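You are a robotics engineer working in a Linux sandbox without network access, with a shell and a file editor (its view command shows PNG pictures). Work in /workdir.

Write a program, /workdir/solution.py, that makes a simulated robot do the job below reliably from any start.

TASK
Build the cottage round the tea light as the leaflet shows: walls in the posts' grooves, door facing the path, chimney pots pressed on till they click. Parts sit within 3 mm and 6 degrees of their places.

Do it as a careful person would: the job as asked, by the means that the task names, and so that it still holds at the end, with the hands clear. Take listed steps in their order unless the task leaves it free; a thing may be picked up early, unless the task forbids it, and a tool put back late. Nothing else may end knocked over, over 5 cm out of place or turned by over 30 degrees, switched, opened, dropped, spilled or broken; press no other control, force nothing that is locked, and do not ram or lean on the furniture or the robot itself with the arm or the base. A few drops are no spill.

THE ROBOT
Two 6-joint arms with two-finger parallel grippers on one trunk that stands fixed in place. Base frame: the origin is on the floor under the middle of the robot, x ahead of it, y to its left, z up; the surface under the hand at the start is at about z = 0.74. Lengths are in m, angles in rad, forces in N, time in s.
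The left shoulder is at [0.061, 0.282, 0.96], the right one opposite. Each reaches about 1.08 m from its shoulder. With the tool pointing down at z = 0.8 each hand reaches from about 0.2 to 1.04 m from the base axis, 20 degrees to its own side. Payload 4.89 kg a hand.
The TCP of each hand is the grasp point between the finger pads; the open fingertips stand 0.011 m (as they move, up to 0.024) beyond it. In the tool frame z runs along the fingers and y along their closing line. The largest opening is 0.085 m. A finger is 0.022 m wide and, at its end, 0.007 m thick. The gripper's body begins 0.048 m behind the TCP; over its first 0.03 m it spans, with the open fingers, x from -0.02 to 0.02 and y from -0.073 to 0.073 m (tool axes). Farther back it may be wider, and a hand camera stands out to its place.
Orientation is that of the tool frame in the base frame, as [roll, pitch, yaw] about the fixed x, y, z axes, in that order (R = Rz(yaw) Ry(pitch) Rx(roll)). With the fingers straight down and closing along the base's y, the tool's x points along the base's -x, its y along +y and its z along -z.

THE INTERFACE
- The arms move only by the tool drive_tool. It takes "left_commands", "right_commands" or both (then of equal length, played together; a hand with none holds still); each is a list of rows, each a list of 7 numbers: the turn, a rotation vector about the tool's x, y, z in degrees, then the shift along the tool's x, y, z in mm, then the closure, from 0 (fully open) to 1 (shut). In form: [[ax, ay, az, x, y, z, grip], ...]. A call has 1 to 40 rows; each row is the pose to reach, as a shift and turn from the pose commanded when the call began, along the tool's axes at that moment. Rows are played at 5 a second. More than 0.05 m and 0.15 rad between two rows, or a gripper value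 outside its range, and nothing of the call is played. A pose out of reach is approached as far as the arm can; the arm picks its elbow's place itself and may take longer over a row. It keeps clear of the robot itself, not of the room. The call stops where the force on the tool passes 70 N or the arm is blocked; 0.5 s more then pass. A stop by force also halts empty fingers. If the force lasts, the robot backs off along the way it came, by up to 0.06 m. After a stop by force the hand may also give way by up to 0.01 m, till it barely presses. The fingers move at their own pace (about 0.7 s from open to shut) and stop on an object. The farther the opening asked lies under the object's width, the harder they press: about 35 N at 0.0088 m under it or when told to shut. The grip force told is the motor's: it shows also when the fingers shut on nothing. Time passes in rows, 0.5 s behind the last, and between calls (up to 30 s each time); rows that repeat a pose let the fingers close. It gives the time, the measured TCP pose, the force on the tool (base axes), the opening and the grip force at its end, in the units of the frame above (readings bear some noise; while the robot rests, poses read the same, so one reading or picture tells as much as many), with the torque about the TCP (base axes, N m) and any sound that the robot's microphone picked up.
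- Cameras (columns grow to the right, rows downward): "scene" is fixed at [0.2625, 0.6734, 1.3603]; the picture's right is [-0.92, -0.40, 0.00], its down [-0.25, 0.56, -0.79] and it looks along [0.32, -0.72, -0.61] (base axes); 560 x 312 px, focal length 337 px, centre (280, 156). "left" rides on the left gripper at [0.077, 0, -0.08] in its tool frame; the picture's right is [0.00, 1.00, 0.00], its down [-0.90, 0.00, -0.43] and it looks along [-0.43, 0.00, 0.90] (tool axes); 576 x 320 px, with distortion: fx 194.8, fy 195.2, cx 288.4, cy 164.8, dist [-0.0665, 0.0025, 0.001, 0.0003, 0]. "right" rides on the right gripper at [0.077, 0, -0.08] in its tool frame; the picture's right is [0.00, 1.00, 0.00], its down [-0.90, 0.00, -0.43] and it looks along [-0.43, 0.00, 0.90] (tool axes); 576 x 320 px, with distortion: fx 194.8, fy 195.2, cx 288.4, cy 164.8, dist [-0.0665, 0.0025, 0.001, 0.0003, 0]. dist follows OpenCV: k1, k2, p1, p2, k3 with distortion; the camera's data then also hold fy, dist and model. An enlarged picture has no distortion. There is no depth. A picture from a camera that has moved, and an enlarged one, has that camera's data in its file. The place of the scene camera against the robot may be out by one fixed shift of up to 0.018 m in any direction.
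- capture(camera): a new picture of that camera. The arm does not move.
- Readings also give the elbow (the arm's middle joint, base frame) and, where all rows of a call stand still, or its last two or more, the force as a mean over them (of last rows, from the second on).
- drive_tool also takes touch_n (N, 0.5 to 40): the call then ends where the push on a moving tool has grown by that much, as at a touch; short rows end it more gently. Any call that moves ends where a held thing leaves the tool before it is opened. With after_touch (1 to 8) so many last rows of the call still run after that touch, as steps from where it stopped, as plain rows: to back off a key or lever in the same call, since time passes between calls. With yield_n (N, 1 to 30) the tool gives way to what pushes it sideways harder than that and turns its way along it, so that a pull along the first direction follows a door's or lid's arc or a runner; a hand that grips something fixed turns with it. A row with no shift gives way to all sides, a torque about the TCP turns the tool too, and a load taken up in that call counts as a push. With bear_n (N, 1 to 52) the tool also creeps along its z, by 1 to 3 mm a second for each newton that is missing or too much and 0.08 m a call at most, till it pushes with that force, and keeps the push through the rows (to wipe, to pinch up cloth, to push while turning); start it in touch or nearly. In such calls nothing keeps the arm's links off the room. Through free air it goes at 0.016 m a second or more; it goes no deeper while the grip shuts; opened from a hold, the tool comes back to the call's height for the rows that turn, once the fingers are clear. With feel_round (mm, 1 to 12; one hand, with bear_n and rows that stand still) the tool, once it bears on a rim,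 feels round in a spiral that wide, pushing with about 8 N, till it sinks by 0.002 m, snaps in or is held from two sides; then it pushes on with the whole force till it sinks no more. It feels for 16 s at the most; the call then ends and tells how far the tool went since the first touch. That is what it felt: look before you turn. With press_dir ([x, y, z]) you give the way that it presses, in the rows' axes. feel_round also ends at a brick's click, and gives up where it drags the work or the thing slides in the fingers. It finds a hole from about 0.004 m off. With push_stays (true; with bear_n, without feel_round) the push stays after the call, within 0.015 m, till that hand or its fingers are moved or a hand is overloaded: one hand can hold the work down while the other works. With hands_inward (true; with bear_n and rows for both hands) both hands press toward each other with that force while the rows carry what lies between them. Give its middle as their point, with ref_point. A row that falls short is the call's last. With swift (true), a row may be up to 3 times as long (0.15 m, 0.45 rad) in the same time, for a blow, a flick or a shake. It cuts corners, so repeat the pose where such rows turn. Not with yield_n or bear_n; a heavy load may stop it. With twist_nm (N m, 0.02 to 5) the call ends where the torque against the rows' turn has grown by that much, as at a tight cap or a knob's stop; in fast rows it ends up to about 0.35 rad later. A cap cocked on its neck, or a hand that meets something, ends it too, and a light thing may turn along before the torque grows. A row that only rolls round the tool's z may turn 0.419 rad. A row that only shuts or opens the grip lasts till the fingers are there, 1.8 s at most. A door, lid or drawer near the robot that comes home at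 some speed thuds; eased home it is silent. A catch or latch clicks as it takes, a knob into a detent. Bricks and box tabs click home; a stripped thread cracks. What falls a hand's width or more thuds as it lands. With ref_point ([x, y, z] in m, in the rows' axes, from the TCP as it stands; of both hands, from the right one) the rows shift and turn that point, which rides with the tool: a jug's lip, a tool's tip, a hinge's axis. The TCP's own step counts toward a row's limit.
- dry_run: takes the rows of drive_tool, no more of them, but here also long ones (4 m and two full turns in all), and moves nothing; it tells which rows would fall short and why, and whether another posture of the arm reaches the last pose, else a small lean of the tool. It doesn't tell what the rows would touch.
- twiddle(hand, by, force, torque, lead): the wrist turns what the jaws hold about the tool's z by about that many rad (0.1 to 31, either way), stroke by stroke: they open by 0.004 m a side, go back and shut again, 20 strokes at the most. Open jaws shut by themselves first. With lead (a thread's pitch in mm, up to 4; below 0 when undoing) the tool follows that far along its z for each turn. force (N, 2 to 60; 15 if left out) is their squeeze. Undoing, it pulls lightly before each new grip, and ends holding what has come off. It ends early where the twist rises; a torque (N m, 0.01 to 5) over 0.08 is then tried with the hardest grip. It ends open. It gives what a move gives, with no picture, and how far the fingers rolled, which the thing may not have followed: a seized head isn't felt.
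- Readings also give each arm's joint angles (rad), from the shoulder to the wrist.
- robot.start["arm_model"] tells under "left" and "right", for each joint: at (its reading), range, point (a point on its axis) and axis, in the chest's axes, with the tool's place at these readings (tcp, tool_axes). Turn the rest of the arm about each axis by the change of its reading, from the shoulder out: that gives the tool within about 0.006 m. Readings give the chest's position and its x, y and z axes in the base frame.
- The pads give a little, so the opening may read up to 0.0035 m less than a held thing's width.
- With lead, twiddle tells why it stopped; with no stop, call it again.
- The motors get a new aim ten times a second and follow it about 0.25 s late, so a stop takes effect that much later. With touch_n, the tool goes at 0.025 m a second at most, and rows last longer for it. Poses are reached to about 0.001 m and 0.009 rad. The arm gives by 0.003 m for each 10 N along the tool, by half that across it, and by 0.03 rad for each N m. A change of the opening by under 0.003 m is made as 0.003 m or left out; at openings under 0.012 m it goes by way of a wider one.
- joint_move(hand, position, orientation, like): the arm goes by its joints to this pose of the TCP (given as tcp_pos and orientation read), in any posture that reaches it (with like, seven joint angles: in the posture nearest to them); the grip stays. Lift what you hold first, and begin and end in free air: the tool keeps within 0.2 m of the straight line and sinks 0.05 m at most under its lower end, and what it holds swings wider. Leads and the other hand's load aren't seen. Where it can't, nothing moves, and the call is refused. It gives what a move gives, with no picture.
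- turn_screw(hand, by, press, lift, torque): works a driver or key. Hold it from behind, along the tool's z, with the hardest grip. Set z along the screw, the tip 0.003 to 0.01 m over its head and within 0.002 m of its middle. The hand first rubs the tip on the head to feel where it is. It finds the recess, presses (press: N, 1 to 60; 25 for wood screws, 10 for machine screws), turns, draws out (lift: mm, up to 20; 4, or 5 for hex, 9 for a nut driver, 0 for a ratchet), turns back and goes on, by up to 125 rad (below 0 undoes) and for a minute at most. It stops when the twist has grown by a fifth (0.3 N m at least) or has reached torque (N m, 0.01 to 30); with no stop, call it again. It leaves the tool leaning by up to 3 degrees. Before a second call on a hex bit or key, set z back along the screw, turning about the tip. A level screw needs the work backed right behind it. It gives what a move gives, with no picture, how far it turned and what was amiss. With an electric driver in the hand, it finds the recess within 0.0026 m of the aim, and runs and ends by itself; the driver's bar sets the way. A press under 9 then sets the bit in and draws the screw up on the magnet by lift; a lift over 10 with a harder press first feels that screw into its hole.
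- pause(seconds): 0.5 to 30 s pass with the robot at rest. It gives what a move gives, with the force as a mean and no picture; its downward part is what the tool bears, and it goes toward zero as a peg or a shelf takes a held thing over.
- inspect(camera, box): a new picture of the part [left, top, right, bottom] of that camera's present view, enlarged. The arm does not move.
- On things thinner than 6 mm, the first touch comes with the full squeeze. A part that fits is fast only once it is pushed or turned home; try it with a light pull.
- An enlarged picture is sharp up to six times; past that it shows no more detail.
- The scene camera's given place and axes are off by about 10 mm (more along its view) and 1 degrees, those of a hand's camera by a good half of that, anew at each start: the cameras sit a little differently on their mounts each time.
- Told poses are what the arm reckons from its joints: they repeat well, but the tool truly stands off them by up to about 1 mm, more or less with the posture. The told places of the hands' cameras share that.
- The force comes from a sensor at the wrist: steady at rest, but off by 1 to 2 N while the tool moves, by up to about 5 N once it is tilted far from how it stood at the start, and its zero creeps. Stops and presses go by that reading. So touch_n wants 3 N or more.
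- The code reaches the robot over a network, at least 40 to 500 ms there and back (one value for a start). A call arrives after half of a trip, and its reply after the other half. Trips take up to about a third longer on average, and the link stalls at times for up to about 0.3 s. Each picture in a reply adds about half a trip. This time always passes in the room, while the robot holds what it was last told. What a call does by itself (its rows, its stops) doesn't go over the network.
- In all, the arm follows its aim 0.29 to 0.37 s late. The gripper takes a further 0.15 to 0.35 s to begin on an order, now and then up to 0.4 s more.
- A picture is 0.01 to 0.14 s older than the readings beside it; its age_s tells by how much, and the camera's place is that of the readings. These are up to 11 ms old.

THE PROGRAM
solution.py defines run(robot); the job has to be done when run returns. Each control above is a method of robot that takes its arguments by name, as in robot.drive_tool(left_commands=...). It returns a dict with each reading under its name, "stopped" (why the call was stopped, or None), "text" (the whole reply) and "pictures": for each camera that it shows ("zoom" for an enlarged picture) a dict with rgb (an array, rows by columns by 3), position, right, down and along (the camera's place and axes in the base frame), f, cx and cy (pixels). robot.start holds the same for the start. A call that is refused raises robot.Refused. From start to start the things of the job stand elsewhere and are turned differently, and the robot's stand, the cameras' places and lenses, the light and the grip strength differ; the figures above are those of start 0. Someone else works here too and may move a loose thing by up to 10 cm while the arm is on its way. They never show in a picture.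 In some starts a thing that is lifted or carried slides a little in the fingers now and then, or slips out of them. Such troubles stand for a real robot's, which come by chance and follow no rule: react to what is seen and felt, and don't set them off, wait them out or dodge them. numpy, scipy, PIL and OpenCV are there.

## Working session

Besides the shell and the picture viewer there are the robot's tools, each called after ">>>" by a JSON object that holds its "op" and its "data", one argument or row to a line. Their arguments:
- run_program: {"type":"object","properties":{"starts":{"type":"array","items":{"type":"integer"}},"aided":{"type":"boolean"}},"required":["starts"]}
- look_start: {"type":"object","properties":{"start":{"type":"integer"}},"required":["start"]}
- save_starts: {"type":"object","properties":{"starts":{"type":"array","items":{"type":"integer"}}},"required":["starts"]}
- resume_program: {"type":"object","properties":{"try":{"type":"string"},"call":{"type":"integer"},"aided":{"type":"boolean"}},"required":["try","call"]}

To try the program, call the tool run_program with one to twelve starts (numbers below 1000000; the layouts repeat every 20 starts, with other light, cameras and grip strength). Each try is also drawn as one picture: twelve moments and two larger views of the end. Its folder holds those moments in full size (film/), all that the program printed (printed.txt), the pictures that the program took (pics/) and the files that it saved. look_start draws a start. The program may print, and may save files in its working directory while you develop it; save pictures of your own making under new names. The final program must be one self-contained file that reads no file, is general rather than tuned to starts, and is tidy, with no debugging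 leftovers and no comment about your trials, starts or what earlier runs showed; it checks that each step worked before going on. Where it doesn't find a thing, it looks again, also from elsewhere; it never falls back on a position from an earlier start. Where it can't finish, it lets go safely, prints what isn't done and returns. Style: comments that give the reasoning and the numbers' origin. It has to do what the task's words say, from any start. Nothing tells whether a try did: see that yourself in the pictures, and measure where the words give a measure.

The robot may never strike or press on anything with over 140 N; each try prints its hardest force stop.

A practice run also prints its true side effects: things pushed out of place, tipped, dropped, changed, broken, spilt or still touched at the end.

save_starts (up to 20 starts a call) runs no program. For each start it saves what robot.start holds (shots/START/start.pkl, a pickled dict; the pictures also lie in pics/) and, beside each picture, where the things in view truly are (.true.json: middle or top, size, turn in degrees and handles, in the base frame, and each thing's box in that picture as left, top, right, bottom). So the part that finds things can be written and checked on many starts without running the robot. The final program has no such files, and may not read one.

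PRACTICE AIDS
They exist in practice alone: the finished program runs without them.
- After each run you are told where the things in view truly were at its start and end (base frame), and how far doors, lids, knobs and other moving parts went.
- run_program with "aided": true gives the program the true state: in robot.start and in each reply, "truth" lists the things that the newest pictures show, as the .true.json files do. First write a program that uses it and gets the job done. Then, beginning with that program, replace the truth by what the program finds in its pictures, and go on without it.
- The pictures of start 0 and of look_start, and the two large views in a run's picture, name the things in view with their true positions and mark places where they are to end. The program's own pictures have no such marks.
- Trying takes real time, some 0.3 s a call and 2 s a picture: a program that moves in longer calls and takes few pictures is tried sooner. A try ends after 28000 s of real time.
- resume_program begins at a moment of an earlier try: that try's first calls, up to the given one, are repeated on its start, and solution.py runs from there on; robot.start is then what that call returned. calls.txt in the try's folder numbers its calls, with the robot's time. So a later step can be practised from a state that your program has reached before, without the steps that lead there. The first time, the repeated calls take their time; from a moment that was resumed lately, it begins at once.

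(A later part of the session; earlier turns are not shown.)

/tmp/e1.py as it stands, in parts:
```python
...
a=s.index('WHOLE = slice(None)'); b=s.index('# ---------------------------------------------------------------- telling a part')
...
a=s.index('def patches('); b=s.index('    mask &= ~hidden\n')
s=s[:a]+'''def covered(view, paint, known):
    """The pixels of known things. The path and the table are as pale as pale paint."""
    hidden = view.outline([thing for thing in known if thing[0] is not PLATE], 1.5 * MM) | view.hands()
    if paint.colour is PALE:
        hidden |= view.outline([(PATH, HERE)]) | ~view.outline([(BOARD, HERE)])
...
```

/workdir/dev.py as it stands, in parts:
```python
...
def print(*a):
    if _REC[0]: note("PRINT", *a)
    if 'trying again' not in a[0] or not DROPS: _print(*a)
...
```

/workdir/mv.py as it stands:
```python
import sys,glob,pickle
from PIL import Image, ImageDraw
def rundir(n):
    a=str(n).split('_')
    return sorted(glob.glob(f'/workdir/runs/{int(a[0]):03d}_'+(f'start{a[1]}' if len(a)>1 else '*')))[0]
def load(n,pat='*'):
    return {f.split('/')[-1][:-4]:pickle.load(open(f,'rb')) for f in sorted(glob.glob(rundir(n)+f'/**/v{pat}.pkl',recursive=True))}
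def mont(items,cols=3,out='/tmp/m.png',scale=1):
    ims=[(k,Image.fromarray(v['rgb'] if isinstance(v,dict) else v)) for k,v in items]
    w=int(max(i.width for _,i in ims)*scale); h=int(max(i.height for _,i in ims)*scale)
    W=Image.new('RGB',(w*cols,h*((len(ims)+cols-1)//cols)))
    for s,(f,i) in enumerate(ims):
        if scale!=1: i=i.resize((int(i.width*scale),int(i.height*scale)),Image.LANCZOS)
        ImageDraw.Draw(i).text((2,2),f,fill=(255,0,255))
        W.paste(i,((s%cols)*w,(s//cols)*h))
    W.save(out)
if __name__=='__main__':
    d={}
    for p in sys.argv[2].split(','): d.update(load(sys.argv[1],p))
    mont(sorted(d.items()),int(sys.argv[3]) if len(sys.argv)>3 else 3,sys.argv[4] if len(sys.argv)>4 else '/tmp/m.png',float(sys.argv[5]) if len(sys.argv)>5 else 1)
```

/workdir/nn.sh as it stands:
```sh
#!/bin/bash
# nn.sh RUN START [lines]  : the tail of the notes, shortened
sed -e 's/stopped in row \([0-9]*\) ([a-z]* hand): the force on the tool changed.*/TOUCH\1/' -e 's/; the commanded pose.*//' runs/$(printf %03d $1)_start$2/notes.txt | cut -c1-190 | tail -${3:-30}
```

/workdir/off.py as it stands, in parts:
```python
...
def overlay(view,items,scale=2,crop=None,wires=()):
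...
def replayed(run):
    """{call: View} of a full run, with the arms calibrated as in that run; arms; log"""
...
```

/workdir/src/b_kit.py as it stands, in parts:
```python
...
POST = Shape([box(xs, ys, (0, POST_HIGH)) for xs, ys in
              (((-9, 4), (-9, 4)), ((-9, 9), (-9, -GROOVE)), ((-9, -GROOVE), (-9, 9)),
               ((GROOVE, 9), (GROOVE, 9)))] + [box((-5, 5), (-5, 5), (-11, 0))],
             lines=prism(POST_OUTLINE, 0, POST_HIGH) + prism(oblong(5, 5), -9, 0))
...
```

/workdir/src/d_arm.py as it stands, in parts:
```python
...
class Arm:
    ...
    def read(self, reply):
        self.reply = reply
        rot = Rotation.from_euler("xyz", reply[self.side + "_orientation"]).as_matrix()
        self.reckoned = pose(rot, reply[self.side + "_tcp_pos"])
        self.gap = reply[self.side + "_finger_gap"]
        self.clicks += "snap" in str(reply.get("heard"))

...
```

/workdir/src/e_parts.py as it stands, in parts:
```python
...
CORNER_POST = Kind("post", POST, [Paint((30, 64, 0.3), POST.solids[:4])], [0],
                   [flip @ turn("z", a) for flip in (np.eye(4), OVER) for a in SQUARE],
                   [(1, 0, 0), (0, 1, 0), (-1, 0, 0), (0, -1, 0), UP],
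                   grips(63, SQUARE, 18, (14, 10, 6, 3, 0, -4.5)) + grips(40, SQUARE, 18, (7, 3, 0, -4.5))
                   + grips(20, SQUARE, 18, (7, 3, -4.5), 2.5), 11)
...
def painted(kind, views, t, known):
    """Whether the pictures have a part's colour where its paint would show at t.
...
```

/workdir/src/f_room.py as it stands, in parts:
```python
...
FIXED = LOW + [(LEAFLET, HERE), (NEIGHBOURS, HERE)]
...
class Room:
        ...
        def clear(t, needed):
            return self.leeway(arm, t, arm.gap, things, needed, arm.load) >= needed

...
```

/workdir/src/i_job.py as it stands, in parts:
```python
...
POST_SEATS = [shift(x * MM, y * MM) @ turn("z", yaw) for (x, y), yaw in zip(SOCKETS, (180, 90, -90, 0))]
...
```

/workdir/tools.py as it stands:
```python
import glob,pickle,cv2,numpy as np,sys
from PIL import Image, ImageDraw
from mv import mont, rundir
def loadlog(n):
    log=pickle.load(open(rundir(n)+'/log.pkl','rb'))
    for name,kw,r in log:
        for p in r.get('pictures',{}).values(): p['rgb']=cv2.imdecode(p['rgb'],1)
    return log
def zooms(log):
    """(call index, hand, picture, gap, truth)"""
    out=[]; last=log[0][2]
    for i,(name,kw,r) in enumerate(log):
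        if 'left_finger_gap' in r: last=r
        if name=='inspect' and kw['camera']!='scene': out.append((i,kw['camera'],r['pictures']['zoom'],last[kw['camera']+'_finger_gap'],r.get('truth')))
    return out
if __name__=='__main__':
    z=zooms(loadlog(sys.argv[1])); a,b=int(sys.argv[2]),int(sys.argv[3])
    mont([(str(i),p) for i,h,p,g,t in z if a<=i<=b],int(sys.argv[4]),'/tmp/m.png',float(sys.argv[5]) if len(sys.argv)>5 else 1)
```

```bash
cd /workdir; cat src/h_*.py; cat dev.py; cat drops_high.cfg; ./nn.sh 19 60 2000 | grep -n "last look\|moved\|found\|grasp"
```

```text
# ---------------------------------------------------------------- choosing a grasp

SNUG = 1.1 * MM  # least room for the fingertips over the ground and round the part
LET_GO = 10 * MM  # how much wider than the part the fingers open to leave it
HOVER = 11 * MM  # how far over its place a part is held to be lined up
RETREAT = 45 * MM
# Free places on the board (mm) where a part can be put down to be gripped anew.
SPOTS = [(x, y) for y in (-240, 280, -320, 330) for x in (-60, 10, -105, 80)]


class Grasp:
    """Which arm takes a part how.

    grip is the part's pose in the tool frame; start and seat are the part's poses, turned about
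    its axis to suit that grip; short is how far over the seat the fingers have to let go.
    """

    def __init__(self, arm, grip, width, opening, start, seat, short, cost):
        self.arm, self.grip, self.width, self.opening = arm, grip, width, opening
        self.start, self.seat, self.short, self.cost = start, seat, short, cost
        self.tool = start @ inverse(grip)
        self.lift = None  # the first move with the part in hand

    def turned_like(self, arm, t):
        """How often, in taking and in placing, this grasp has that arm's hand turned much as t."""
        return (arm is self.arm) * sum(np.abs((at @ inverse(self.grip) - t)[:3, :3]).max() < 0.3
                                       for at in (self.start, self.seat))


def way_up(t):
    """The steepest direction in which open fingers at t slide off what is between them."""
    return unit(UP - t[:3, 1] * t[2, 1])


def approach_height(kind, start, t, opening):
    """How far over t the fingertips are well clear of the part's top."""
    return (carry(start, kind.shape.corners)[:, 2].max() + 12 * MM
            - carry(t, hand_shape(opening, True).corners)[:, 2].min())


def strain(arm, t):
    """How awkward the tool pose t is for the arm; None if it won't do at all."""
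    posture = t[2, 2] < -0.34 and abs(t[2, 1]) < 0.75 and arm.posture(t)  # 70 and 49 degrees
    if not posture:
        return None
    return (angle_between(t[:3, 2], -UP) / 25) ** 2 + 0.6 * (posture[1] / 120) ** 2 + 12 * abs(t[2, 1])


def crowding(room, arm, kind, at, t, gaps, height, things):
    """How tight it is for the hand at t, and on its way up, beside the part at at.

    An arm that has to stretch counts as tight too. None if it is too tight.
    """
    rival, least = vantage(arm.twin), 8 * MM
    stops = [(t, gaps[0])] + [(pose(at=way_up(t) * h) @ t, gaps[1])
                              for h in np.linspace(0, height, 2 + int(height / 0.02))]
    for here, gap in stops:
        if (room.leeway(arm, here, gap, LOW, SNUG, rival=rival) < SNUG
                or hand_shape(max(gap, gaps[0] + 4 * MM)).clearance(here, [(kind.shape, at)], SNUG) < SNUG):
            return None
        least = room.leeway(arm, here, gap, movable(things), least, rival=rival, table=False)
        if least < 2 * MM:
            return None
    bend, roll, _ = arm.posture(stops[-1][0])
    if bend < 0.3 or abs(roll) > 162:
        return None
    return 4 * (1 - least / (8 * MM)) ** 2 + 8 * max(0, 0.6 - bend)


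def grasps(room, kind, start, seats, things, tried=()):
    """The ways to take a part at start and put it on one of the seats, the easiest first.

    Grasps like those that were tried in vain count as less easy.
    """
    starts = [levelled(kind, start) @ turn("z", spin) for spin in kind.spins]
    ends = [seat @ turn("z", spin) for seat in seats for spin in kind.spins]
    swings = 3 - np.einsum("aij,bij->ab", np.array(starts)[:, :3, :3], np.array(ends)[:, :3, :3])

    def strains(arm, hand, poses):
        return [(i, cost + 0.7 * sum(old.turned_like(arm, t @ hand) for old in tried))
                for i, t in enumerate(poses) if (cost := strain(arm, t @ hand)) is not None]

    ways, options = [], []
    for arm, (hand, width, fee) in itertools.product(room.arms, kind.holds):
        # The farther an arm reaches across the robot's middle, the nearer it comes to the other.
        fee += np.clip(-arm.sign * (inverse(arm.frame) @ start)[1, 3] / 0.15, 0, None) ** 2
        fee += arm is not room.nearest_arm(start[:3, 3])
        places = strains(arm, hand, ends)
        for i, a in strains(arm, hand, starts) if places else ():
            options += [(fee + a + b + 0.2 * swings[i, j], False, len(ways), i, j) for j, b in places]
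        ways.append((arm, hand, width))

    @functools.cache
    def at_pick(way, i):
        arm, hand, width = ways[way]
        t, found = starts[i] @ hand, []
        for extra, fee in ((22 * MM, 0.0), (11 * MM, 1.0), (6 * MM, 2.5)):
            opening = min(width + extra, WIDEST)
            cost = crowding(room, arm, kind, starts[i], t, (width, opening),
                            approach_height(kind, starts[i], t, opening), things)
            if cost is not None:
                found.append((cost + fee + 0.1 * max(0, width - 0.07) / MM, opening))
                if cost < 1:
                    break
        return min(found, default=None)

    @functools.cache
    def at_place(way, j):
        arm, hand, width = ways[way]
        # Fingers on a wall's edges can't follow it between the posts; it slides the rest alone.
        for short in (0.0, 0.022, 0.028, 0.034) if kind in WALLS else (0.0,):
            end = lifted(ends[j], short)
            cost = crowding(room, arm, kind, end, end @ hand, (width, min(width + LET_GO, WIDEST)),
                            max(RETREAT, kind.entry + HOVER - short), things)
            if cost is not None and (cost < 1.5 or not short or short > 0.03):
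                return cost + 40 * short, short
        return None

    # Crowding is slow to work out, so it is added only to the options that come to the top.
    heapq.heapify(options)
    while options:
        cost, added, way, i, j = heapq.heappop(options)
        if at_pick(way, i) and at_place(way, j):
            (arm, hand, width), (tight, opening), (tighter, short) = ways[way], at_pick(way, i), at_place(way, j)
            if added:
                yield Grasp(arm, inverse(hand), width, opening, starts[i], ends[j], short, cost)
            else:
                heapq.heappush(options, (cost + tight + tighter, True, way, i, j))


def slides(shape, t, move, things):
    """Whether a part at t can go straight by the vector move, and not run into any of the things."""
    steps = [pose(at=move * k) @ t for k in np.linspace(1, 0, int(np.linalg.norm(move) / (5 * MM)), False)]
    for thing in things:
        floor = shape.clearance(t, [thing], 2 * MM) - 1.5 * MM  # what it touches, it may scrape along
        if any(shape.clearance(step, [thing], floor) < floor for step in steps):
            return False
    return True


def lifts(room, kind, grasp, things):
    """First moves that take the part clear: straight up or, under an overhang, aslant."""
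    slants = [turn("z", bearing)[:3, 0] * 35 * MM + UP * high * MM
              for high in (25, 6) for bearing in range(0, 360, 45)]
    for lift in [UP * 25 * MM] + slants:
        if slides(kind.shape, grasp.start, lift, things) and all(
                room.leeway(grasp.arm, pose(at=lift * k) @ grasp.tool, grasp.width, things, SNUG,
                            rival=vantage(grasp.arm.twin)) >= SNUG for k in (0.33, 0.67, 1)):
            yield lift


def choose_grasp(room, kind, start, seats, things, tried=()):
    """The easiest grasp with clear ways to the part and on to the seat, or None."""
    def way(arm, a, b, gap, held, obstacles):
        idle = arm.twin.stand_in(vantage(arm.twin), WIDEST)
        return room.route(arm.stand_in(a, gap, held, idle), b, MARGIN + 1 * MM, obstacles)

    blocked = []
    for grasp in grasps(room, kind, start, seats, things, tried):
        arm, t, hand = grasp.arm, grasp.tool, inverse(grasp.grip)
        if any(old.turned_like(arm, t) and old.turned_like(arm, grasp.seat @ hand) for old in blocked):
            continue
        above = pose(at=way_up(t) * approach_height(kind, grasp.start, t, grasp.opening)) @ t
        if way(arm, vantage(arm), above, grasp.opening, None, things + [(kind.shape, start)]):
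            for grasp.lift in itertools.islice(lifts(room, kind, grasp, things), 4):
                if way(arm, pose(at=grasp.lift) @ t, lifted(grasp.seat, kind.entry + HOVER) @ hand,
                       grasp.width, (Part(kind), grasp.grip), things):
                    return grasp
        blocked.append(grasp)
        if len(blocked) == 8:
            break
    return None


def free_spots(room, kind, things):
    """The places on the board that have most room round them and are easy to reach, best first."""
    ball = Shape([drum((kind.shape.radius / MM, 1), (kind.shape.radius / MM, 40))])
    spots = [np.array([*xy, BOARD_Z]) * MM for xy in SPOTS]
    rooms = [ball.clearance(pose(at=spot), things, 0.05) for spot in spots]
    return [spots[i] for i in np.argsort(-np.round(rooms, 3), kind="stable") if rooms[i] > 3 * MM]


def resting(kind, t, spot):
    """The pose t, moved without a turn so that the part rests on the spot."""
    t = pose(at=spot - carry(t, kind.shape.middle)) @ t
    return lifted(t, spot[2] - carry(t, kind.shape.corners)[:, 2].min())


def choose_staging(room, part, seats, later):
    """A grasp that lays the part on a free spot, from where it can go on to a seat; or None.

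    later are the things that will stand round it by then.
    """
    kind, things, near = part.kind, room.things(part), room.nearest_arm(part.middle)
    lies = [turn("z", yaw) @ pose(rot_onto(up, UP)) for up in kind.ups
            for yaw in ([0] if kind.round and abs(up[2]) == 1 else SQUARE)]
    spots = sorted(free_spots(room, kind, things + later), key=lambda spot: room.nearest_arm(spot) is not near)
    for spot in spots[:4]:
        options = []
        for rest in (resting(kind, t, spot) for t in lies):
            there = next(grasps(room, kind, part.pose, [rest], things, part.tried), None)
            onward = there and next(grasps(room, kind, rest, seats, later), None)
            if onward:
                options.append((there.cost + onward.cost, rest))
        for _, rest in sorted(options, key=lambda option: option[0])[:4]:
            grasp = choose_grasp(room, kind, part.pose, [rest], things, part.tried)
            if grasp and choose_grasp(room, kind, rest, seats, later):
                return grasp
    return None


def choose_shove(room, part):
    """(arm, tool pose to begin at, push) that slides a part into the open with shut fingers; or None.

    Pushes along an earlier one, either way, count as less good.
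    """
    shape, things, fingers = part.kind.shape, room.things(part), hand_shape(0.0)
    loose, middle, heights = movable(things), part.middle, carry(part.pose, shape.corners)[:, 2]
    axis = part.pose[:3, 2 if 45 < tilt(part.pose) < 135 else 0]
    options = []
    for slant, length in itertools.product(range(0, 360, 30), (45 * MM, 80 * MM)):
        bearing = slant + np.degrees(np.arctan2(axis[1], axis[0]))
        push = turn("z", bearing)[:3, 0] * length
        if slides(shape, part.pose, push, things):
            end = pose(at=push) @ part.pose
            gain = shape.clearance(end, loose, 0.06) + shape.clearance(end, LOW, 0.02) - 0.2 * length
            gain -= 0.015 * (slant % 90 > 0)  # pushed aslant, a part swings round
            gain -= 0.03 * (ground(middle + 1.5 * push) < BOARD_Z * MM)
            gain -= 0.02 * sum(abs(unit(push) @ unit(old)) > 0.7 for old in part.shoves)
            for arm, yaw, pitch in itertools.product(room.arms, SQUARE, (0, 25, -25)):
                down = turn("z", bearing + yaw) @ turn("y", pitch) @ DOWN
                cost = strain(arm, pose(at=middle) @ down)
                if cost is not None:
                    cost += 2 * (arm is not room.nearest_arm(middle)) - gain / (10 * MM)
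                    options += [(cost + fee, arm, down, push, gap) for gap, fee in ((6 * MM, 0), (3 * MM, 3))]

    for _, arm, down, push, gap in sorted(options, key=lambda option: option[0]):
        def room_at(t):
            rival = vantage(arm.twin)
            return (room.leeway(arm, t, 0.0, LOW, SNUG, rival=rival) >= SNUG
                    and room.leeway(arm, t, 0.0, loose, gap, rival=rival, table=False) >= gap)

        for z in np.arange(heights.max() - 1.5 * MM, heights.min() + 1.2 * MM, -3 * MM)[::-1]:
            t = pose(at=np.r_[middle[:2], z] - lowest_point(down, 0.0)) @ down
            if fingers.clearance(t, [(shape, part.pose)], 0.0) > -2 * MM:
                break
            while fingers.clearance(t, [(shape, part.pose)], 3 * MM) < 3 * MM:
                t = pose(at=-unit(push) * 2 * MM) @ t
            stops = [pose(at=push * k + UP * h) @ t for k in (0, 1, 0.5, 0.25, 0.75) for h in (0, 0.025, 0.05)]
            if all(map(room_at, stops)) and fingers.clearance(lifted(t, 0.02), [(shape, part.pose)], SNUG) >= SNUG:
                return arm, t, push
    return None


# ======== development hooks (never in the final program) ========
import pickle as _pk, time as _time, traceback as _tb
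_REC = [None]
_NOTES = []
def _fmt(a):
    if isinstance(a, np.ndarray) and a.shape == (4, 4):
        return f"<{np.round(a[:3, 3] * 1000, 1).tolist()} yaw {heading(a):.1f} tilt {tilt(a):.1f}>"
    if isinstance(a, np.ndarray):
        return str(np.round(a * 1000, 2).tolist()) + 'm' if 0 < np.abs(a).max() < 0.02 else str(np.round(a, 2).tolist())
    if isinstance(a, (float, np.floating)):
        return f"{a * 1000:.1f}m" if abs(a) < 0.1 else f"{a:.2f}"
    return str(a)
def note(*args):
    r = _REC[0]
    _NOTES.append((f"[{r.n} {r.t:.0f}s] " if r else "") + " ".join(_fmt(a) for a in args))
    if r is None: print(_NOTES[-1])
class Recorder:
    def __init__(s, robot):
        s._r = robot; s.start = robot.start; s.Refused = robot.Refused; s.log = []; s.n = 0; s.t = 0
        s._note('start', {}, robot.start)
    def _note(s, name, kw, r):
        q = dict(r); s.t = r.get('t', s.t)
        if 'pictures' in q:
            q['pictures'] = {c: {**p, 'rgb': cv2.imencode('.png', p['rgb'])[1]} for c, p in r['pictures'].items()}
        s.log.append((name, kw, q))
    def __getattr__(s, name):
        def call(**kw):
            if s.n > 1100 or _time.process_time() > 900: raise RuntimeError('dev budget')
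            r = getattr(s._r, name)(**kw); s.n += 1
            s._note(name, kw, r)
            if r.get('heard'): note('HEARD', r['heard'])
            return r
        return call
_run = run
_ROOM = []
_init = Room.__init__
def _init2(self, robot):
    _init(self, robot); _ROOM[:] = [self]
Room.__init__ = _init2
_print = print
def print(*a):
    if _REC[0]: note("PRINT", *a)
    if 'trying again' not in a[0] or not DROPS: _print(*a)
def run(robot):
    _REC[0] = Recorder(robot)
    try:
        _run(_REC[0])
    except Exception:
        note(_tb.format_exc()); _print(_tb.format_exc()[-700:])
    finally:
        _pk.dump({a.side: dict(mount=a.mount, frame=a.frame, grey=a.grey) for a in _ROOM[0].arms}, open('cal.pkl', 'wb'))
        _pk.dump(_REC[0].log, open('log.pkl', 'wb')); open('notes.txt', 'w').write("\n".join(_NOTES) + "\n")
        _print('calls', _REC[0].n, 't', round(_REC[0].t), 'cpu', round(_time.process_time()))

# ---- injected drops
DROPS = {}   # kind name -> probability of a drop per part
try:
    exec(open('/workdir/drops.cfg').read())
except OSError:
    pass
if DROPS:
    _plain = Recorder.__getattr__
    _pick = pick
    _PEND = [None]
    _RNG = []
    def pick(room, part, grasp):
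        if not _RNG: _RNG.append(np.random.default_rng(int(room.robot.start['pictures']['left']['rgb'].sum())))
        _PEND[0] = None
        if not hasattr(part, 'dropped'):
            part.dropped = True
            if _RNG[0].random() < DROPS.get(part.kind.name, 0): _PEND[0] = int(_RNG[0].integers(3, 17))
        _pick(room, part, grasp)
    def _getattr(s, name):
        call = _plain(s, name)
        if name != 'drive_tool': return call
        def drive(**kw):
            arm = next((a for a in _ROOM[0].arms if a.held and a.side + '_commands' in kw), None)
            if arm is None or _PEND[0] is None: return call(**kw)
            key = arm.side + '_commands'; rows = kw[key]
            if 'touch_n' in kw: _PEND[0] = None; return call(**kw)
            k = _PEND[0]
            if k >= len(rows):
                _PEND[0] = k - len(rows) if len(rows) == 5 else None
                if len(rows) == 5: return call(**kw)
                k = int(_RNG[0].integers(0, max(1, len(rows) - 3)))
            _PEND[0] = None
            wide = float(np.clip(1 - (arm.gap + 0.008) / WIDEST, 0, 1))
            rows = [list(r) for r in (rows + [rows[-1]] * 4)[:k + 4]]
            for r in rows[k:]: r[6] = wide
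            note('INJECTED DROP', arm.held[0].kind.name, k)
            r = dict(call(**{key: rows}))
            r['stopped'] = 'injected: the held thing left the tool'
            s.log[-1][2]['stopped'] = r['stopped']
            arm.closure = wide
            return r
        return drive
    Recorder.__getattr__ = _getattr
DROPS={'tea light':.8,'post':.5,'plain wall':.8,'window wall':.6,'door wall':.8,'roof':.8,'chimney pot':.6,'fir tree':.8}
19:[61 117s] grasp tea light right 0.14 59.0m 0.0m [-0.0, -0.0, -30.0] [0.0, 0.0, 0.0]
20:[64 130s] last look tea light [0.01, -0.19, 0.19, 1.1, 2.92, -0.0]m 0.85
32:[78 149s] grasp post right 0.68 40.0m 0.0m [0.0, 0.0, 90.3] [0.0, 0.0, -0.0]m
33:[81 156s] last look post [-0.21, 0.02, -0.03, -2.75, -0.63, -12.85]m 0.81
45:[100 181s] grasp post right 0.65 40.0m 0.0m [0.0, 0.0, 90.0] [0.0, 0.0, -0.0]m
46:[103 187s] last look post [0.45, -0.01, -0.08, -1.35, -1.03, -8.95]m 0.82
58:[119 208s] grasp post right 0.67 40.0m 0.0m [0.0, 0.0, 90.33] [0.0, 0.0, 0.0]
59:[122 214s] last look post [-0.68, 0.39, -0.02, -0.95, -0.11, -6.79]m 0.92
71:[137 235s] grasp post right 0.60 40.0m 0.0m [0.0, 0.0, -0.18] [0.0, 0.0, 90.0]
72:[140 240s] last look post [0.83, -0.26, 0.05, -0.73, 2.86, 0.12]m 0.92
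88:[161 270s] grasp plain wall left 0.47 26.0m 0.0m [0.06, -0.06, -90.0] [0.0, 0.0, -89.94]
89:[164 276s] last look plain wall [0.28, 0.05, -0.06, -0.37, -1.18, -1.06]m 0.85
105:[181 300s] grasp window wall left 0.70 26.0m 0.0m [0.13, -0.13, -89.96] [0.0, 0.0, -0.21]
106:[184 305s] last look window wall [0.41, 0.32, 0.06, 1.55, -1.16, -1.59]m 0.69
122:[205 335s] grasp window wall left 0.79 26.0m 0.0m [0.37, -0.37, -90.11] [0.0, 0.0, -0.11]
123:[208 342s] last look window wall [-0.0, -0.0, -0.0, -0.01, 0.03, -0.0] 0.76
139:[229 372s] grasp door wall left 0.47 26.0m 0.0m [0.17, -0.17, -90.05] [0.0, 0.0, -89.74]
140:[232 378s] last look door wall [0.23, 0.57, -0.02, 0.03, 0.34, 0.18]m 0.72
152:[248 402s] grasp roof left 0.19 36.0m 0.0m [-0.0, -0.0, -39.78] [0.0, 0.0, 0.0]
153:[251 407s] last look roof [-0.35, -0.18, 0.26, 0.29, -1.75, 0.23]m 0.88
165:[269 431s] grasp chimney pot right 0.97 40.0m 0.0m [-0.0, -0.0, 12.19] [0.0, 0.0, 15.05]
166:[274 443s] last look chimney pot [-0.71, -0.19, -0.13, 2.72, -8.12, -0.0]m 0.76
182:[293 468s] grasp chimney pot right 1.86 40.0m 0.0m [-0.0, 0.0, 88.94] [0.0, 0.0, 60.05]
183:[296 476s] last look chimney pot [2.79, 6.79, 0.36, 5.94, -15.4, -0.03]m 98.6m
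184:[296 476s] PRINT the chimney pot has moved; trying again
190:[307 497s] grasp chimney pot right 1.99 40.0m 0.0m [-0.0, 0.0, -105.01] [0.0, 0.0, -44.81]
191:[311 508s] last look chimney pot [0.24, 0.13, 0.09, -8.9, 1.0, 0.0]m 0.76
211:[342 546s] grasp fir tree right 0.65 50.0m 0.0m [0.1, -14.0, 0.84] [1.83, -13.92, 14.93]
212:[345 553s] last look fir tree [0.76, -0.22, -0.27, 0.58, -2.46, -0.0]m 0.87
```

```bash
cd /workdir; ./nn.sh 19 60 2000 | sed -n '8,18p;180,192p'; ls runs | tail -12; ls runs/019_*60* | head -20
```

```text
[29 50s] post <[84.4, -139.4, -3.6] yaw -89.7 tilt 0.0> [38, -10, 34, 81] 0.94
[35 59s] painted chimney pot 0.58
[35 59s] study chimney pot <[-88.6, -218.9, -14.4] yaw -2.8 tilt 0.3> 0.85 93 inf
[39 68s] painted fir tree 0.96
[39 68s] study fir tree <[-153.5, -356.0, -4.7] yaw 0.8 tilt 0.7> 0.93 36 inf
[45 79s] painted tea light 1.00
[45 79s] study tea light <[109.3, -193.5, -15.1] yaw 0.0 tilt 0.2> 0.91 107 inf
[52 95s] painted roof 1.00
[52 95s] study roof <[-110.0, 299.2, -9.7] yaw 140.3 tilt 0.2> 0.85 104 inf
[61 117s] painted chimney pot 0.58
[61 117s] study chimney pot <[38.2, -105.7, -14.3] yaw -1.1 tilt 0.3> 0.85 97 inf
[293 468s] anchor [0.43, -0.68, 0.29]m 0.86
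[293 468s] sits chimney pot [-0.27, 0.07, 1.21]m [0.09, -0.27, 0.0] 0.77
[293 468s] grasp chimney pot right 1.86 40.0m 0.0m [-0.0, 0.0, 88.94] [0.0, 0.0, 60.05]
[296 476s] last look chimney pot [2.79, 6.79, 0.36, 5.94, -15.4, -0.03]m 98.6m
[296 476s] PRINT the chimney pot has moved; trying again
[304 491s] painted chimney pot 0.57
[304 491s] study chimney pot <[94.1, -110.4, -14.7] yaw 0.0 tilt 0.3> 0.84 90 inf
[307 497s] anchor [-1.93, -2.33, 2.08]m 0.92
[307 497s] anchor [0.1, 0.26, 1.21]m 0.88
[307 497s] sits roof [-1.04, -0.29, -0.12]m [0.08, -0.04, 0.19] 0.75
[307 497s] grasp chimney pot right 1.99 40.0m 0.0m [-0.0, 0.0, -105.01] [0.0, 0.0, -44.81]
[311 508s] last look chimney pot [0.24, 0.13, 0.09, -8.9, 1.0, 0.0]m 0.76
[314 513s] gripped 18.4m 18.0m [0.42, 0.33, -0.68]m [0.6, 0.8, 0.5]
018_start52
018_start53
019_start60
019_start62
019_start66
019_start67
019_start69
019_start71
019_start74
019_start77
019_start78
019_start83
cal.pkl
calls.txt
film
film.png
log.pkl
notes.txt
pics
printed.txt
solution.py
```

```bash
cd /workdir; cat rp.py; cat nn.sh; cat ev.py; cat ed.py; nproc; grep -n "post <" runs/018_start42/notes.txt | sed -n 1,60p | cut -c1-150
```

```text
"""replays a run's log through the present src; replay(run, upto) -> room, {function name: locals} at the stop"""
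from off import *
import traceback
class Stop(BaseException): pass
class Replay:
    class Refused(Exception): pass
    def __init__(s,log,upto): s.log=log; s.start=log[0][2]; s.n=0; s.upto=upto
    def __getattr__(s,name):
        def call(**kw):
            s.n+=1
            if s.n>=len(s.log) or s.n>s.upto: raise Stop()
            if s.log[s.n][0]!=name: print('diverged at',s.n); raise Stop()
            return s.log[s.n][2]
        return call
import off
NOTES=[]
off.note=note=lambda *a: NOTES.append(a)
def replay(run,upto=10**9,old=True):
    import types
    from mv import rundir
    ns=off.__dict__
    if old:
        ns={'note':note}; exec(open(rundir(run)+'/solution.py').read().split('# ======== development hooks')[0],ns)
    if '_put' not in ns:
        ns['_put']=ns['put']
        def put_(*a):
            try: ns['_put'](*a)
            except ns['Trouble'] as t: print('GIVEN UP',t)
        ns['put']=put_
    robot=Replay(loadlog(run),upto); room=ns['Room'](robot); fr={}
    try: ns['build'](room)
    except (Stop,ns['Trouble']) as e:
        print('stopped at',robot.n,repr(e)); tb=e.__traceback__
        while tb: fr[tb.tb_frame.f_code.co_name]=dict(tb.tb_frame.f_locals); tb=tb.tb_next
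    return room,fr,ns
def P(t): return f"<{np.round(t[:3,3]*1000,1).tolist()} yaw {heading(t):.1f} tilt {tilt(t):.1f}>"
#!/bin/bash
# nn.sh RUN START [lines]  : the tail of the notes, shortened
sed -e 's/stopped in row \([0-9]*\) ([a-z]* hand): the force on the tool changed.*/TOUCH\1/' -e 's/; the commanded pose.*//' runs/$(printf %03d $1)_start$2/notes.txt | cut -c1-190 | tail -${3:-30}
"""ev.py RUN: events (jumps of things away from the hands, slips), per start, from aided logs"""
import sys,glob,pickle,numpy as np,re
for d in sorted(glob.glob(f'/workdir/runs/{int(sys.argv[1]):03d}_*'),key=lambda s:int(s.split('start')[1])):
    log=pickle.load(open(d+'/log.pkl','rb')); notes=open(d+'/notes.txt').read().split('\n')
    print('==',d.split('_')[-1],'calls',len(log))
    for l in notes:
        if 'PRINT' in l or 'thud' in l or 'Error' in l: print('  ',l[:170])
        m=re.search(r'in hand \[(.*?)\]m \[(.*?)\]',l)
        if m and (np.abs(eval(m.group(1))).max()>2.6 or np.abs(eval(m.group(2))).max()>2): print('  ',l[:110])
        m=re.search(r'last look (.*?) \[(.*?)\]m? (.*)',l)
        if m and (float(m.group(3).rstrip('m'))<0.62): print('  ',l[:120])
    print('   tries',[sum('lined up' in l for l in blk.split('\n')) for blk in '\n'.join(notes).split('] grasp ')[1:]])
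def sub(f,a,b,n=1):
    f='/workdir/src/'+[x for x in __import__('os').listdir('/workdir/src') if x.startswith(f)][0] if len(f)==1 else f
    s=open(f).read(); assert a in s,(f,a); open(f,'w').write(s.replace(a,b) if n==0 else s.replace(a,b,n))
2
5:[27 55s] post <[-90.1, -139.8, -3.4] yaw -90.2 tilt 0.0> [7, -10, 6, 23] 0.90
6:[27 55s] post <[-31.6, -139.9, -3.6] yaw 0.4 tilt 0.0> [56, 13, -35, 8] 0.92
7:[29 58s] post <[26.1, -139.6, -3.4] yaw 179.9 tilt 0.0> [-10, 8, 24, 8] 0.85
8:[29 58s] post <[84.6, -139.7, -3.5] yaw -89.7 tilt 0.0> [36, -9, 31, 76] 0.92
46:[111 237s] study post <[81.8, -108.3, -4.9] yaw -105.5 tilt 0.3> 0.86 146 55.65
99:[195 382s] post <[64.1, 46.4, 0.0] yaw -179.4 tilt 0.0> 0.76
100:[195 382s] post <[63.9, -46.2, 0.0] yaw 90.3 tilt 0.0> 0.81
101:[195 382s] post <[-12.2, 46.3, 0.0] yaw -90.0 tilt 0.0> 0.75
102:[195 382s] post <[-11.7, -46.0, 0.0] yaw -0.8 tilt 0.0> 0.70
114:[217 435s] post <[64.1, 46.2, 0.0] yaw 179.5 tilt 0.0> 0.79
115:[217 435s] post <[63.9, -46.0, 0.0] yaw 90.2 tilt 0.0> 0.83
116:[217 435s] post <[-12.3, 46.3, 0.0] yaw -90.2 tilt 0.0> 0.74
117:[217 435s] post <[-11.8, -46.0, 0.0] yaw -1.1 tilt 0.0> 0.71
122:[236 502s] post <[66.5, 46.2, 0.0] yaw -179.4 tilt 0.0> 0.40
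123:[236 502s] post <[64.6, -44.6, 0.0] yaw 88.6 tilt 0.0> 0.51
124:[236 502s] post <[-12.3, 46.4, 0.0] yaw -89.8 tilt 0.0> 0.73
125:[236 502s] post <[-11.8, -45.8, 0.0] yaw -0.7 tilt 0.0> 0.69
126:[238 504s] post <[63.8, 46.2, 0.0] yaw -173.9 tilt 0.0> 0.58
127:[238 504s] post <[64.8, -44.8, 0.0] yaw 91.6 tilt 0.0> 0.39
128:[238 504s] post <[-12.3, 46.7, 0.0] yaw -89.9 tilt 0.0> 0.90
129:[238 504s] post <[-11.8, -45.8, 0.0] yaw -0.2 tilt 0.0> 0.87
130:[240 510s] post <[63.5, 47.6, 0.0] yaw -178.4 tilt 0.0> 0.26
131:[240 510s] post <[63.4, -46.3, 0.0] yaw 89.9 tilt 0.0> 0.27
132:[240 510s] post <[-12.3, 46.8, 0.0] yaw -91.1 tilt 0.0> 0.78
133:[240 510s] post <[-11.8, -45.9, 0.0] yaw 0.8 tilt 0.0> 0.77
147:[265 556s] post <[65.2, 46.3, 0.0] yaw 179.6 tilt 0.0> 0.46
148:[265 556s] post <[63.3, -46.5, 0.0] yaw 93.5 tilt 0.0> 0.52
149:[265 556s] post <[-12.6, 47.0, 0.0] yaw -89.6 tilt 0.0> 0.73
150:[265 556s] post <[-11.9, -45.8, 0.0] yaw -1.0 tilt 0.0> 0.72
151:[267 558s] post <[63.2, 46.6, 0.0] yaw 179.4 tilt 0.0> 0.29
152:[267 558s] post <[62.0, -46.6, 0.0] yaw 91.1 tilt 0.0> 0.48
153:[267 558s] post <[-12.5, 47.0, 0.0] yaw -89.5 tilt 0.0> 0.89
154:[267 558s] post <[-11.7, -45.9, 0.0] yaw -0.0 tilt 0.0> 0.88
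155:[269 564s] post <[65.2, 46.3, 0.0] yaw 175.5 tilt 0.0> 0.55
156:[269 564s] post <[64.6, -45.7, 0.0] yaw 88.9 tilt 0.0> 0.44
157:[269 564s] post <[-12.5, 47.0, 0.0] yaw -90.9 tilt 0.0> 0.78
158:[269 564s] post <[-11.9, -45.9, 0.0] yaw 0.9 tilt 0.0> 0.78
165:[287 604s] post <[63.6, 45.6, 0.0] yaw -178.7 tilt 0.0> 0.45
166:[287 604s] post <[63.6, -46.2, 0.0] yaw 93.5 tilt 0.0> 0.58
167:[287 604s] post <[-12.6, 46.5, 0.0] yaw -90.3 tilt 0.0> 0.79
168:[287 604s] post <[-11.8, -46.0, 0.0] yaw 0.4 tilt 0.0> 0.83
169:[289 608s] post <[64.1, 45.5, 0.0] yaw 178.7 tilt 0.0> 0.29
170:[289 608s] post <[63.2, -48.3, 0.0] yaw 90.6 tilt 0.0> 0.48
171:[289 608s] post <[-12.6, 46.5, 0.0] yaw -89.6 tilt 0.0> 0.89
172:[289 608s] post <[-11.8, -46.2, 0.0] yaw 0.3 tilt 0.0> 0.88
173:[291 613s] post <[64.1, 47.0, 0.0] yaw 175.8 tilt 0.0> 0.61
174:[291 613s] post <[63.1, -44.5, 0.0] yaw 90.0 tilt 0.0> 0.48
175:[291 613s] post <[-12.6, 46.5, 0.0] yaw -89.0 tilt 0.0> 0.67
176:[291 613s] post <[-11.9, -46.2, 0.0] yaw -0.0 tilt 0.0> 0.90
193:[323 684s] post <[63.7, 45.4, 0.0] yaw -179.9 tilt 0.0> 0.40
194:[323 684s] post <[63.4, -47.6, 0.0] yaw 91.0 tilt 0.0> 0.44
195:[323 684s] post <[-12.4, 46.7, 0.0] yaw -89.9 tilt 0.0> 0.75
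196:[323 684s] post <[-11.9, -46.1, 0.0] yaw 0.0 tilt 0.0> 0.71
197:[325 686s] post <[64.0, 46.0, 0.0] yaw 176.0 tilt 0.0> 0.30
198:[325 686s] post <[63.8, -44.4, 0.0] yaw 89.0 tilt 0.0> 0.33
199:[325 686s] post <[-12.3, 46.7, 0.0] yaw -89.8 tilt 0.0> 0.90
200:[325 686s] post <[-11.9, -46.2, 0.0] yaw 0.2 tilt 0.0> 0.86
201:[327 692s] post <[65.1, 45.5, 0.0] yaw 176.1 tilt 0.0> 0.53
202:[327 692s] post <[64.6, -47.1, 0.0] yaw 91.7 tilt 0.0> 0.58
203:[327 692s] post <[-12.5, 46.7, 0.0] yaw -90.9 tilt 0.0> 0.79
```

```bash
cd /workdir; cat off.py; cat v7.py; cat cs.py | head -40
```

```text
"""offline helpers: loads src/*.py into this namespace"""
import glob,sys,time,pickle
for f in sorted(glob.glob('/workdir/src/*.py')): exec(compile(open(f).read(),f,'exec'))
from tools import loadlog,zooms
from mv import mont,load
np.set_printoptions(suppress=True,precision=3,linewidth=160)
class FakeArm:
    def __init__(s,start,side):
        tool=pose(Rotation.from_euler('xyz',start[side+'_orientation']).as_matrix(),start[side+'_tcp_pos'])
        s.told_mount=inverse(tool)@camera_pose(start['pictures'][side]); s.mount=s.told_mount.copy(); s.frame=np.eye(4); s.grey=np.ones(3); s.side=side
def overlay(view,items,scale=2,crop=None,wires=()):
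    im=cv2.resize(view.rgb.astype(np.uint8),None,fx=scale,fy=scale,interpolation=cv2.INTER_CUBIC); allp=[]
    for shape,t in wires:
        for so in shape.solids:
            h=ConvexHull(so.corners); P=carry(inverse(view.camera)@t,so.corners)
            for f,(simp,nb) in enumerate(zip(h.simplices,h.neighbors)):
                for k in range(3):
                    if abs(h.equations[f,:3]@h.equations[nb[k],:3])<0.99:
                        a,b=P[np.delete(simp,k)]
                        if min(a[2],b[2])>0.01: cv2.line(im,*[tuple(np.round((view.pixels(q)+0.5)*scale-0.5).astype(int).tolist()) for q in (a,b)],(0,0,255),1)
    for shape,t in items:
        e=Edges(view,shape,inverse(view.camera)@t,[],0.0); allp.append(e.pixels)
        for p in e.pixels: 
            q=np.round((p+0.5)*scale-0.5).astype(int); im[q[1],q[0]]=(0,255,255); im[q[1]+1,q[0]]=(0,0,255)
    if crop:
        allp=np.vstack(allp); c=((allp.min(0)+allp.max(0))/2*scale).astype(int) if len(allp) else np.array(im.shape[1::-1])//2
        x0=int(np.clip(c[0]-crop[0]//2,0,max(0,im.shape[1]-crop[0]))); y0=int(np.clip(c[1]-crop[1]//2,0,max(0,im.shape[0]-crop[1])))
        im=im[y0:y0+crop[1],x0:x0+crop[0]]
    return im
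DATA=['8_2','9_25','9_46','9_70','9_91','9_113','9_157']
def ready(run):
    """views (work frame), arms, truth things with 'at' in mm in the true B frame"""
    log=loadlog(run); z=zooms(log); arms={h:FakeArm(log[0][2],h) for h in('left','right')}
    views=[View(p,arms[h],g) for i,h,p,g,t in z]
    seen={}
    for i,h,p,g,t in z:
        for q in t or []: seen[(q['name'],tuple(q['centre']))]=q
    post=sorted([t['centre'] for t in seen.values() if 'post' in t['name']])[0]; B=np.array([post[0]+0.09,post[1]+0.14,0.766])
    for t in seen.values(): t['at']=(np.array(t['centre'])-B)*1000
    import os; c=f'/tmp/cal_{run}.pkl'
    if os.path.exists(c):
        for h,d in pickle.load(open(c,'rb')).items(): arms[h].__dict__.update(d)
    else:
        arms['right'].frame=inverse(spot_base(views[0],0.74)); calibrate(views[1:5])
        arms['left'].frame=arms['right'].frame; calibrate(views[-8:-4])
        pickle.dump({h:a.__dict__ for h,a in arms.items()},open(c,'wb'))
    return views,arms,list(seen.values())
def replayed(run):
    """{call: View} of a full run, with the arms calibrated as in that run; arms; log"""
    import os
    log=loadlog(run); z=zooms(log); arms={h:FakeArm(log[0][2],h) for h in('left','right')}
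    views={i:View(p,arms[h],g) for i,h,p,g,t in z}
    from mv import rundir
    c=rundir(run)+'/cal.pkl'
    if os.path.exists(c):
        for h,d in pickle.load(open(c,'rb')).items(): arms[h].__dict__.update(d)
    else:
        v=list(views.values())
        arms['left'].frame=inverse(spot_base(v[0],0.74)); calibrate(v[1:5])
        arms['right'].frame=arms['left'].frame; calibrate(v[7:11])
        pickle.dump({h:a.__dict__ for h,a in arms.items()},open(c,'wb'))
    return views,arms,log
from cs import *
for run in sys.argv[1:]:
    for c in cases(run):
        if len(c['views'])==2: judge(c)
"""case tools"""
from off import *
import off
KINDS={k.name:k for k in (TEA_LIGHT,CORNER_POST,*WALLS,COTTAGE_ROOF,CHIMNEY_POT,FIR_TREE)}
def P(t): return f"<{np.round(t[:3,3]*1000,1).tolist()} yaw {heading(t):.1f} tilt {tilt(t):.1f}>"
def cases(run):
    V,arms,log=replayed(run)
    post=sorted([t['centre'] for n,kw,r in log[:60] for t in (r.get('truth') or []) if 'post' in t['name']])[0]; B=np.array([post[0]+0.09,post[1]+0.14,0.766])
    for c in pickle.load(open(f'/workdir/cases/{run}.pkl','rb')):
        c['kind']=KINDS[c['kind']]; c['views']=[V[i] for i in c['calls']]; c['known']=[(globals()[n],t) for n,t in c['known']]
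        tr=[t for i in range(c['n'],max(0,c['n']-30),-1) for t in (log[i][2].get('truth') or []) if c['kind'].name in t['name']]
        c['true']=min(((np.array(t['centre'])-B,t['tilt']) for t in tr[:12]),key=lambda q:np.linalg.norm(q[0]-c['point']),default=(np.zeros(3),0))
        yield c
def masks_image(c,extra=()):
    ims=[]
    for v,n in zip(c['views'],c['calls']):
        found,hidden=patches(v,c['kind'].paint,c['known'],c['point'])
        im=overlay(v,extra,scale=1).astype(float); im[hidden]*=0.7
        for m in found: im[m&~ndimage.binary_erosion(m,iterations=2)]=(255,0,255)
        im=np.ascontiguousarray(im.astype(np.uint8)); cv2.putText(im,str(n),(5,20),0,0.7,(0,255,255),2); ims.append(im)
    return ims
def grid(ims,cols=3,f=0.8):
    ims=list(ims)
    while len(ims)%cols: ims.append(ims[0]*0)
    cv2.imwrite('/tmp/m.png',cv2.resize(np.vstack([np.hstack(ims[i:i+cols]) for i in range(0,len(ims),cols)]),None,fx=f,fy=f,interpolation=cv2.INTER_AREA)[...,::-1])
def judge(c):
    t0=time.time(); k=c['kind']
    fits=[f for f in read_pose(k,c['views'],c['point'],c['known']) if supported(k,f.pose,c['known'])]
    if not fits: print(c['calls'],k.name,'NONE'); return None
    b=fits[0]; off.note=note=lambda *a: print('   ',*a,end=' '); painted(k,c['views'],b.pose,c['known']); riv=[f for f in fits if not alike(k,f.pose,b.pose)]
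    print(c['calls'],k.name,P(b.pose),f'{b.support:.2f}',[round(merit(f)) for f in [b]+riv[:1]],'err',np.round((carry(b.pose,k.shape.middle)-c['true'][0])*1000),c['true'][1],f'{time.time()-t0:.0f}s')
    return b
```

```bash
cd /workdir; cat > t15.py <<'E'
from off import *
import off,re
from mv import rundir
vals=[]
off.note=note=lambda *a: vals.append(a[-1])
for run in sys.argv[1:]:
    V,arms,log=replayed(run)
    L=[re.match(r'\[(\d+) \d+s\] post <.*> ([\d.]+)m?$',l) for l in open(rundir(run)+'/notes.txt').read().split('\n')]
    by={}
    for m in L:
        if m: by.setdefault(int(m.group(1)),[]).append(float(m.group(2)))
    out=[]
    for n,s in by.items():
        if len(s)!=4: continue
        row=[]
        for seat in POST_SEATS:
            vals.clear(); known=FIXED+[(POST,t) for t in POST_SEATS if t is not seat]
            painted(CORNER_POST,[V[n]],seat,known); row.append(round(float(vals[0]),2) if vals else None)
        out.append(f"{n} {s} {row}")
    print(run); print('\n'.join(out[:9]))
E
python3 t15.py 18_42 18_50 19_60 19_62 19_66 19_67 19_69 19_71 19_74 19_77 19_78 19_83
```

```text
bash:  7032 Killed                     python3 t15.py 18_42 18_50 19_60 19_62 19_66 19_67 19_69 19_71 19_74 19_77 19_78 19_83
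```

```bash
cd /workdir; for r in 18_42 18_50 19_60 19_62 19_66 19_67 19_69 19_71 19_74 19_77 19_78 19_83; do python3 t15.py $r; done
```

```text
18_42
195 [0.76, 0.81, 0.75, 0.7] [0.86, 0.77, 0.84, 0.73]
217 [0.79, 0.83, 0.74, 0.71] [0.8, 0.72, 0.83, 0.8]
236 [0.4, 0.51, 0.73, 0.69] [0.75, 0.62, 0.84, 0.75]
238 [0.58, 0.39, 0.9, 0.87] [0.81, 0.75, 0.84, 0.64]
240 [0.26, 0.27, 0.78, 0.77] [0.52, 0.5, 0.88, 0.81]
265 [0.46, 0.52, 0.73, 0.72] [0.69, 0.72, 0.84, 0.83]
267 [0.29, 0.48, 0.89, 0.88] [0.64, 0.69, 0.78, 0.64]
269 [0.55, 0.44, 0.78, 0.78] [0.62, 0.67, 0.77, 0.84]
287 [0.45, 0.58, 0.79, 0.83] [0.62, 0.48, 0.84, 0.77]
19_60
161 [0.84, 0.86, 0.81, 0.8] [0.78, 0.78, 0.81, 0.83]
181 [0.8, 0.87, 0.85, 0.84] [0.77, 0.72, 0.84, 0.78]
205 [0.91, 0.67, 0.86, 0.78] [0.75, 0.69, 0.81, 0.75]
229 [0.7, 0.67, 0.78, 0.8] [0.66, 0.69, 0.75, 0.78]
19_62
159 [0.79, 0.83, 0.8, 0.78] [0.8, 0.77, 0.84, 0.72]
183 [0.76, 0.8, 0.8, 0.79] [0.81, 0.7, 0.84, 0.77]
207 [0.81, 0.73, 0.82, 0.74] [0.73, 0.69, 0.81, 0.69]
231 [0.59, 0.73, 0.77, 0.73] [0.7, 0.7, 0.8, 0.73]
19_66
164 [0.76, 0.9, 0.81, 0.86] [0.86, 0.83, 0.89, 0.75]
188 [0.76, 0.84, 0.85, 0.86] [0.83, 0.73, 0.86, 0.73]
208 [0.84, 0.69, 0.87, 0.8] [0.8, 0.67, 0.84, 0.69]
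228 [0.72, 0.66, 0.81, 0.78] [0.72, 0.67, 0.81, 0.64]
19_67
160 [0.9, 0.89, 0.82, 0.9] [0.83, 0.69, 0.98, 0.67]
181 [0.88, 0.92, 0.86, 0.93] [0.48, 0.64, 0.98, 0.66]
205 [0.75, 0.63, 0.72, 0.84] [0.84, 0.64, 0.84, 0.64]
229 [0.64, 0.55, 0.67, 0.83] [0.67, 0.66, 0.81, 0.62]
19_69
171 [0.69, 0.83, 0.84, 0.88] [0.75, 0.73, 0.86, 0.69]
195 [0.77, 0.83, 0.75, 0.75] [0.7, 0.67, 0.86, 0.75]
217 [0.78, 0.59, 0.73, 0.77] [0.77, 0.69, 0.86, 0.7]
240 [0.74, 0.56, 0.69, 0.76] [0.69, 0.69, 0.83, 0.75]
19_71
168 [0.89, 0.9, 0.84, 0.9] [0.88, 0.72, 0.92, 0.59]
194 [0.88, 0.93, 0.84, 0.91] [0.81, 0.75, 0.94, 0.56]
218 [0.76, 0.74, 0.74, 0.84] [0.81, 0.61, 0.75, 0.48]
238 [0.71, 0.8, 0.67, 0.86] [0.62, 0.66, 0.77, 0.55]
19_74
163 [0.79, 0.81, 0.74, 0.76] [0.83, 0.75, 0.81, 0.81]
183 [0.76, 0.88, 0.81, 0.77] [0.83, 0.69, 0.88, 0.77]
204 [0.86, 0.68, 0.81, 0.74] [0.75, 0.7, 0.84, 0.72]
224 [0.51, 0.71, 0.79, 0.78] [0.67, 0.7, 0.8, 0.73]
19_77
216 [0.83, 0.87, 0.81, 0.83] [0.84, 0.72, 0.84, 0.86]
240 [0.81, 0.92, 0.83, 0.82] [0.81, 0.7, 0.86, 0.77]
264 [0.9, 0.67, 0.85, 0.78] [0.78, 0.72, 0.81, 0.66]
288 [0.77, 0.7, 0.81, 0.78] [0.7, 0.67, 0.83, 0.75]
19_78
170 [0.85, 0.9, 0.83, 0.85] [0.86, 0.77, 0.86, 0.78]
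193 [0.84, 0.89, 0.83, 0.85] [0.81, 0.75, 0.86, 0.77]
217 [0.89, 0.8, 0.87, 0.85] [0.8, 0.67, 0.84, 0.67]
239 [0.81, 0.79, 0.82, 0.83] [0.72, 0.7, 0.78, 0.72]
19_83
162 [0.83, 0.87, 0.83, 0.86] [0.84, 0.73, 0.86, 0.75]
186 [0.79, 0.9, 0.81, 0.81] [0.8, 0.67, 0.86, 0.73]
207 [0.88, 0.75, 0.88, 0.84] [0.75, 0.69, 0.83, 0.67]
230 [0.68, 0.82, 0.79, 0.81] [0.72, 0.69, 0.84, 0.7]bash:  7055 Killed                     python3 t15.py $r
```

```bash
cd /workdir; cat sv.py; cat > /tmp/x.py <<'E'
import sys; sys.path.insert(0,'/workdir')
from off import *
V,arms,log=replayed('18_42')
ims=[overlay(V[n],[(POST,t) for t in POST_SEATS],scale=1) for n in (217,236,238,240)]
cv2.imwrite('/tmp/m.png',np.vstack([np.hstack(ims[:2]),np.hstack(ims[2:])])[...,::-1])
E
python3 /tmp/x.py
```

```text
"""sv.py RUN_START first last [cols scale]: montage of the zoom pictures between those calls"""
import sys,cv2,numpy as np
from tools import loadlog,zooms
from mv import mont
log=loadlog(sys.argv[1]); a=sys.argv[2]
want=[int(x) for x in a.split(',')] if ',' in a else range(int(a),int(sys.argv[3])+1)
rest=sys.argv[3:] if ',' in a else sys.argv[4:]
z=[(f'{i} {h}',p) for i,h,p,g,t in zooms(log) if i in want]
mont(z,int(rest[0]) if rest else 3,'/tmp/m.png',float(rest[1]) if len(rest)>1 else 0.75); print([k for k,_ in z])
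```

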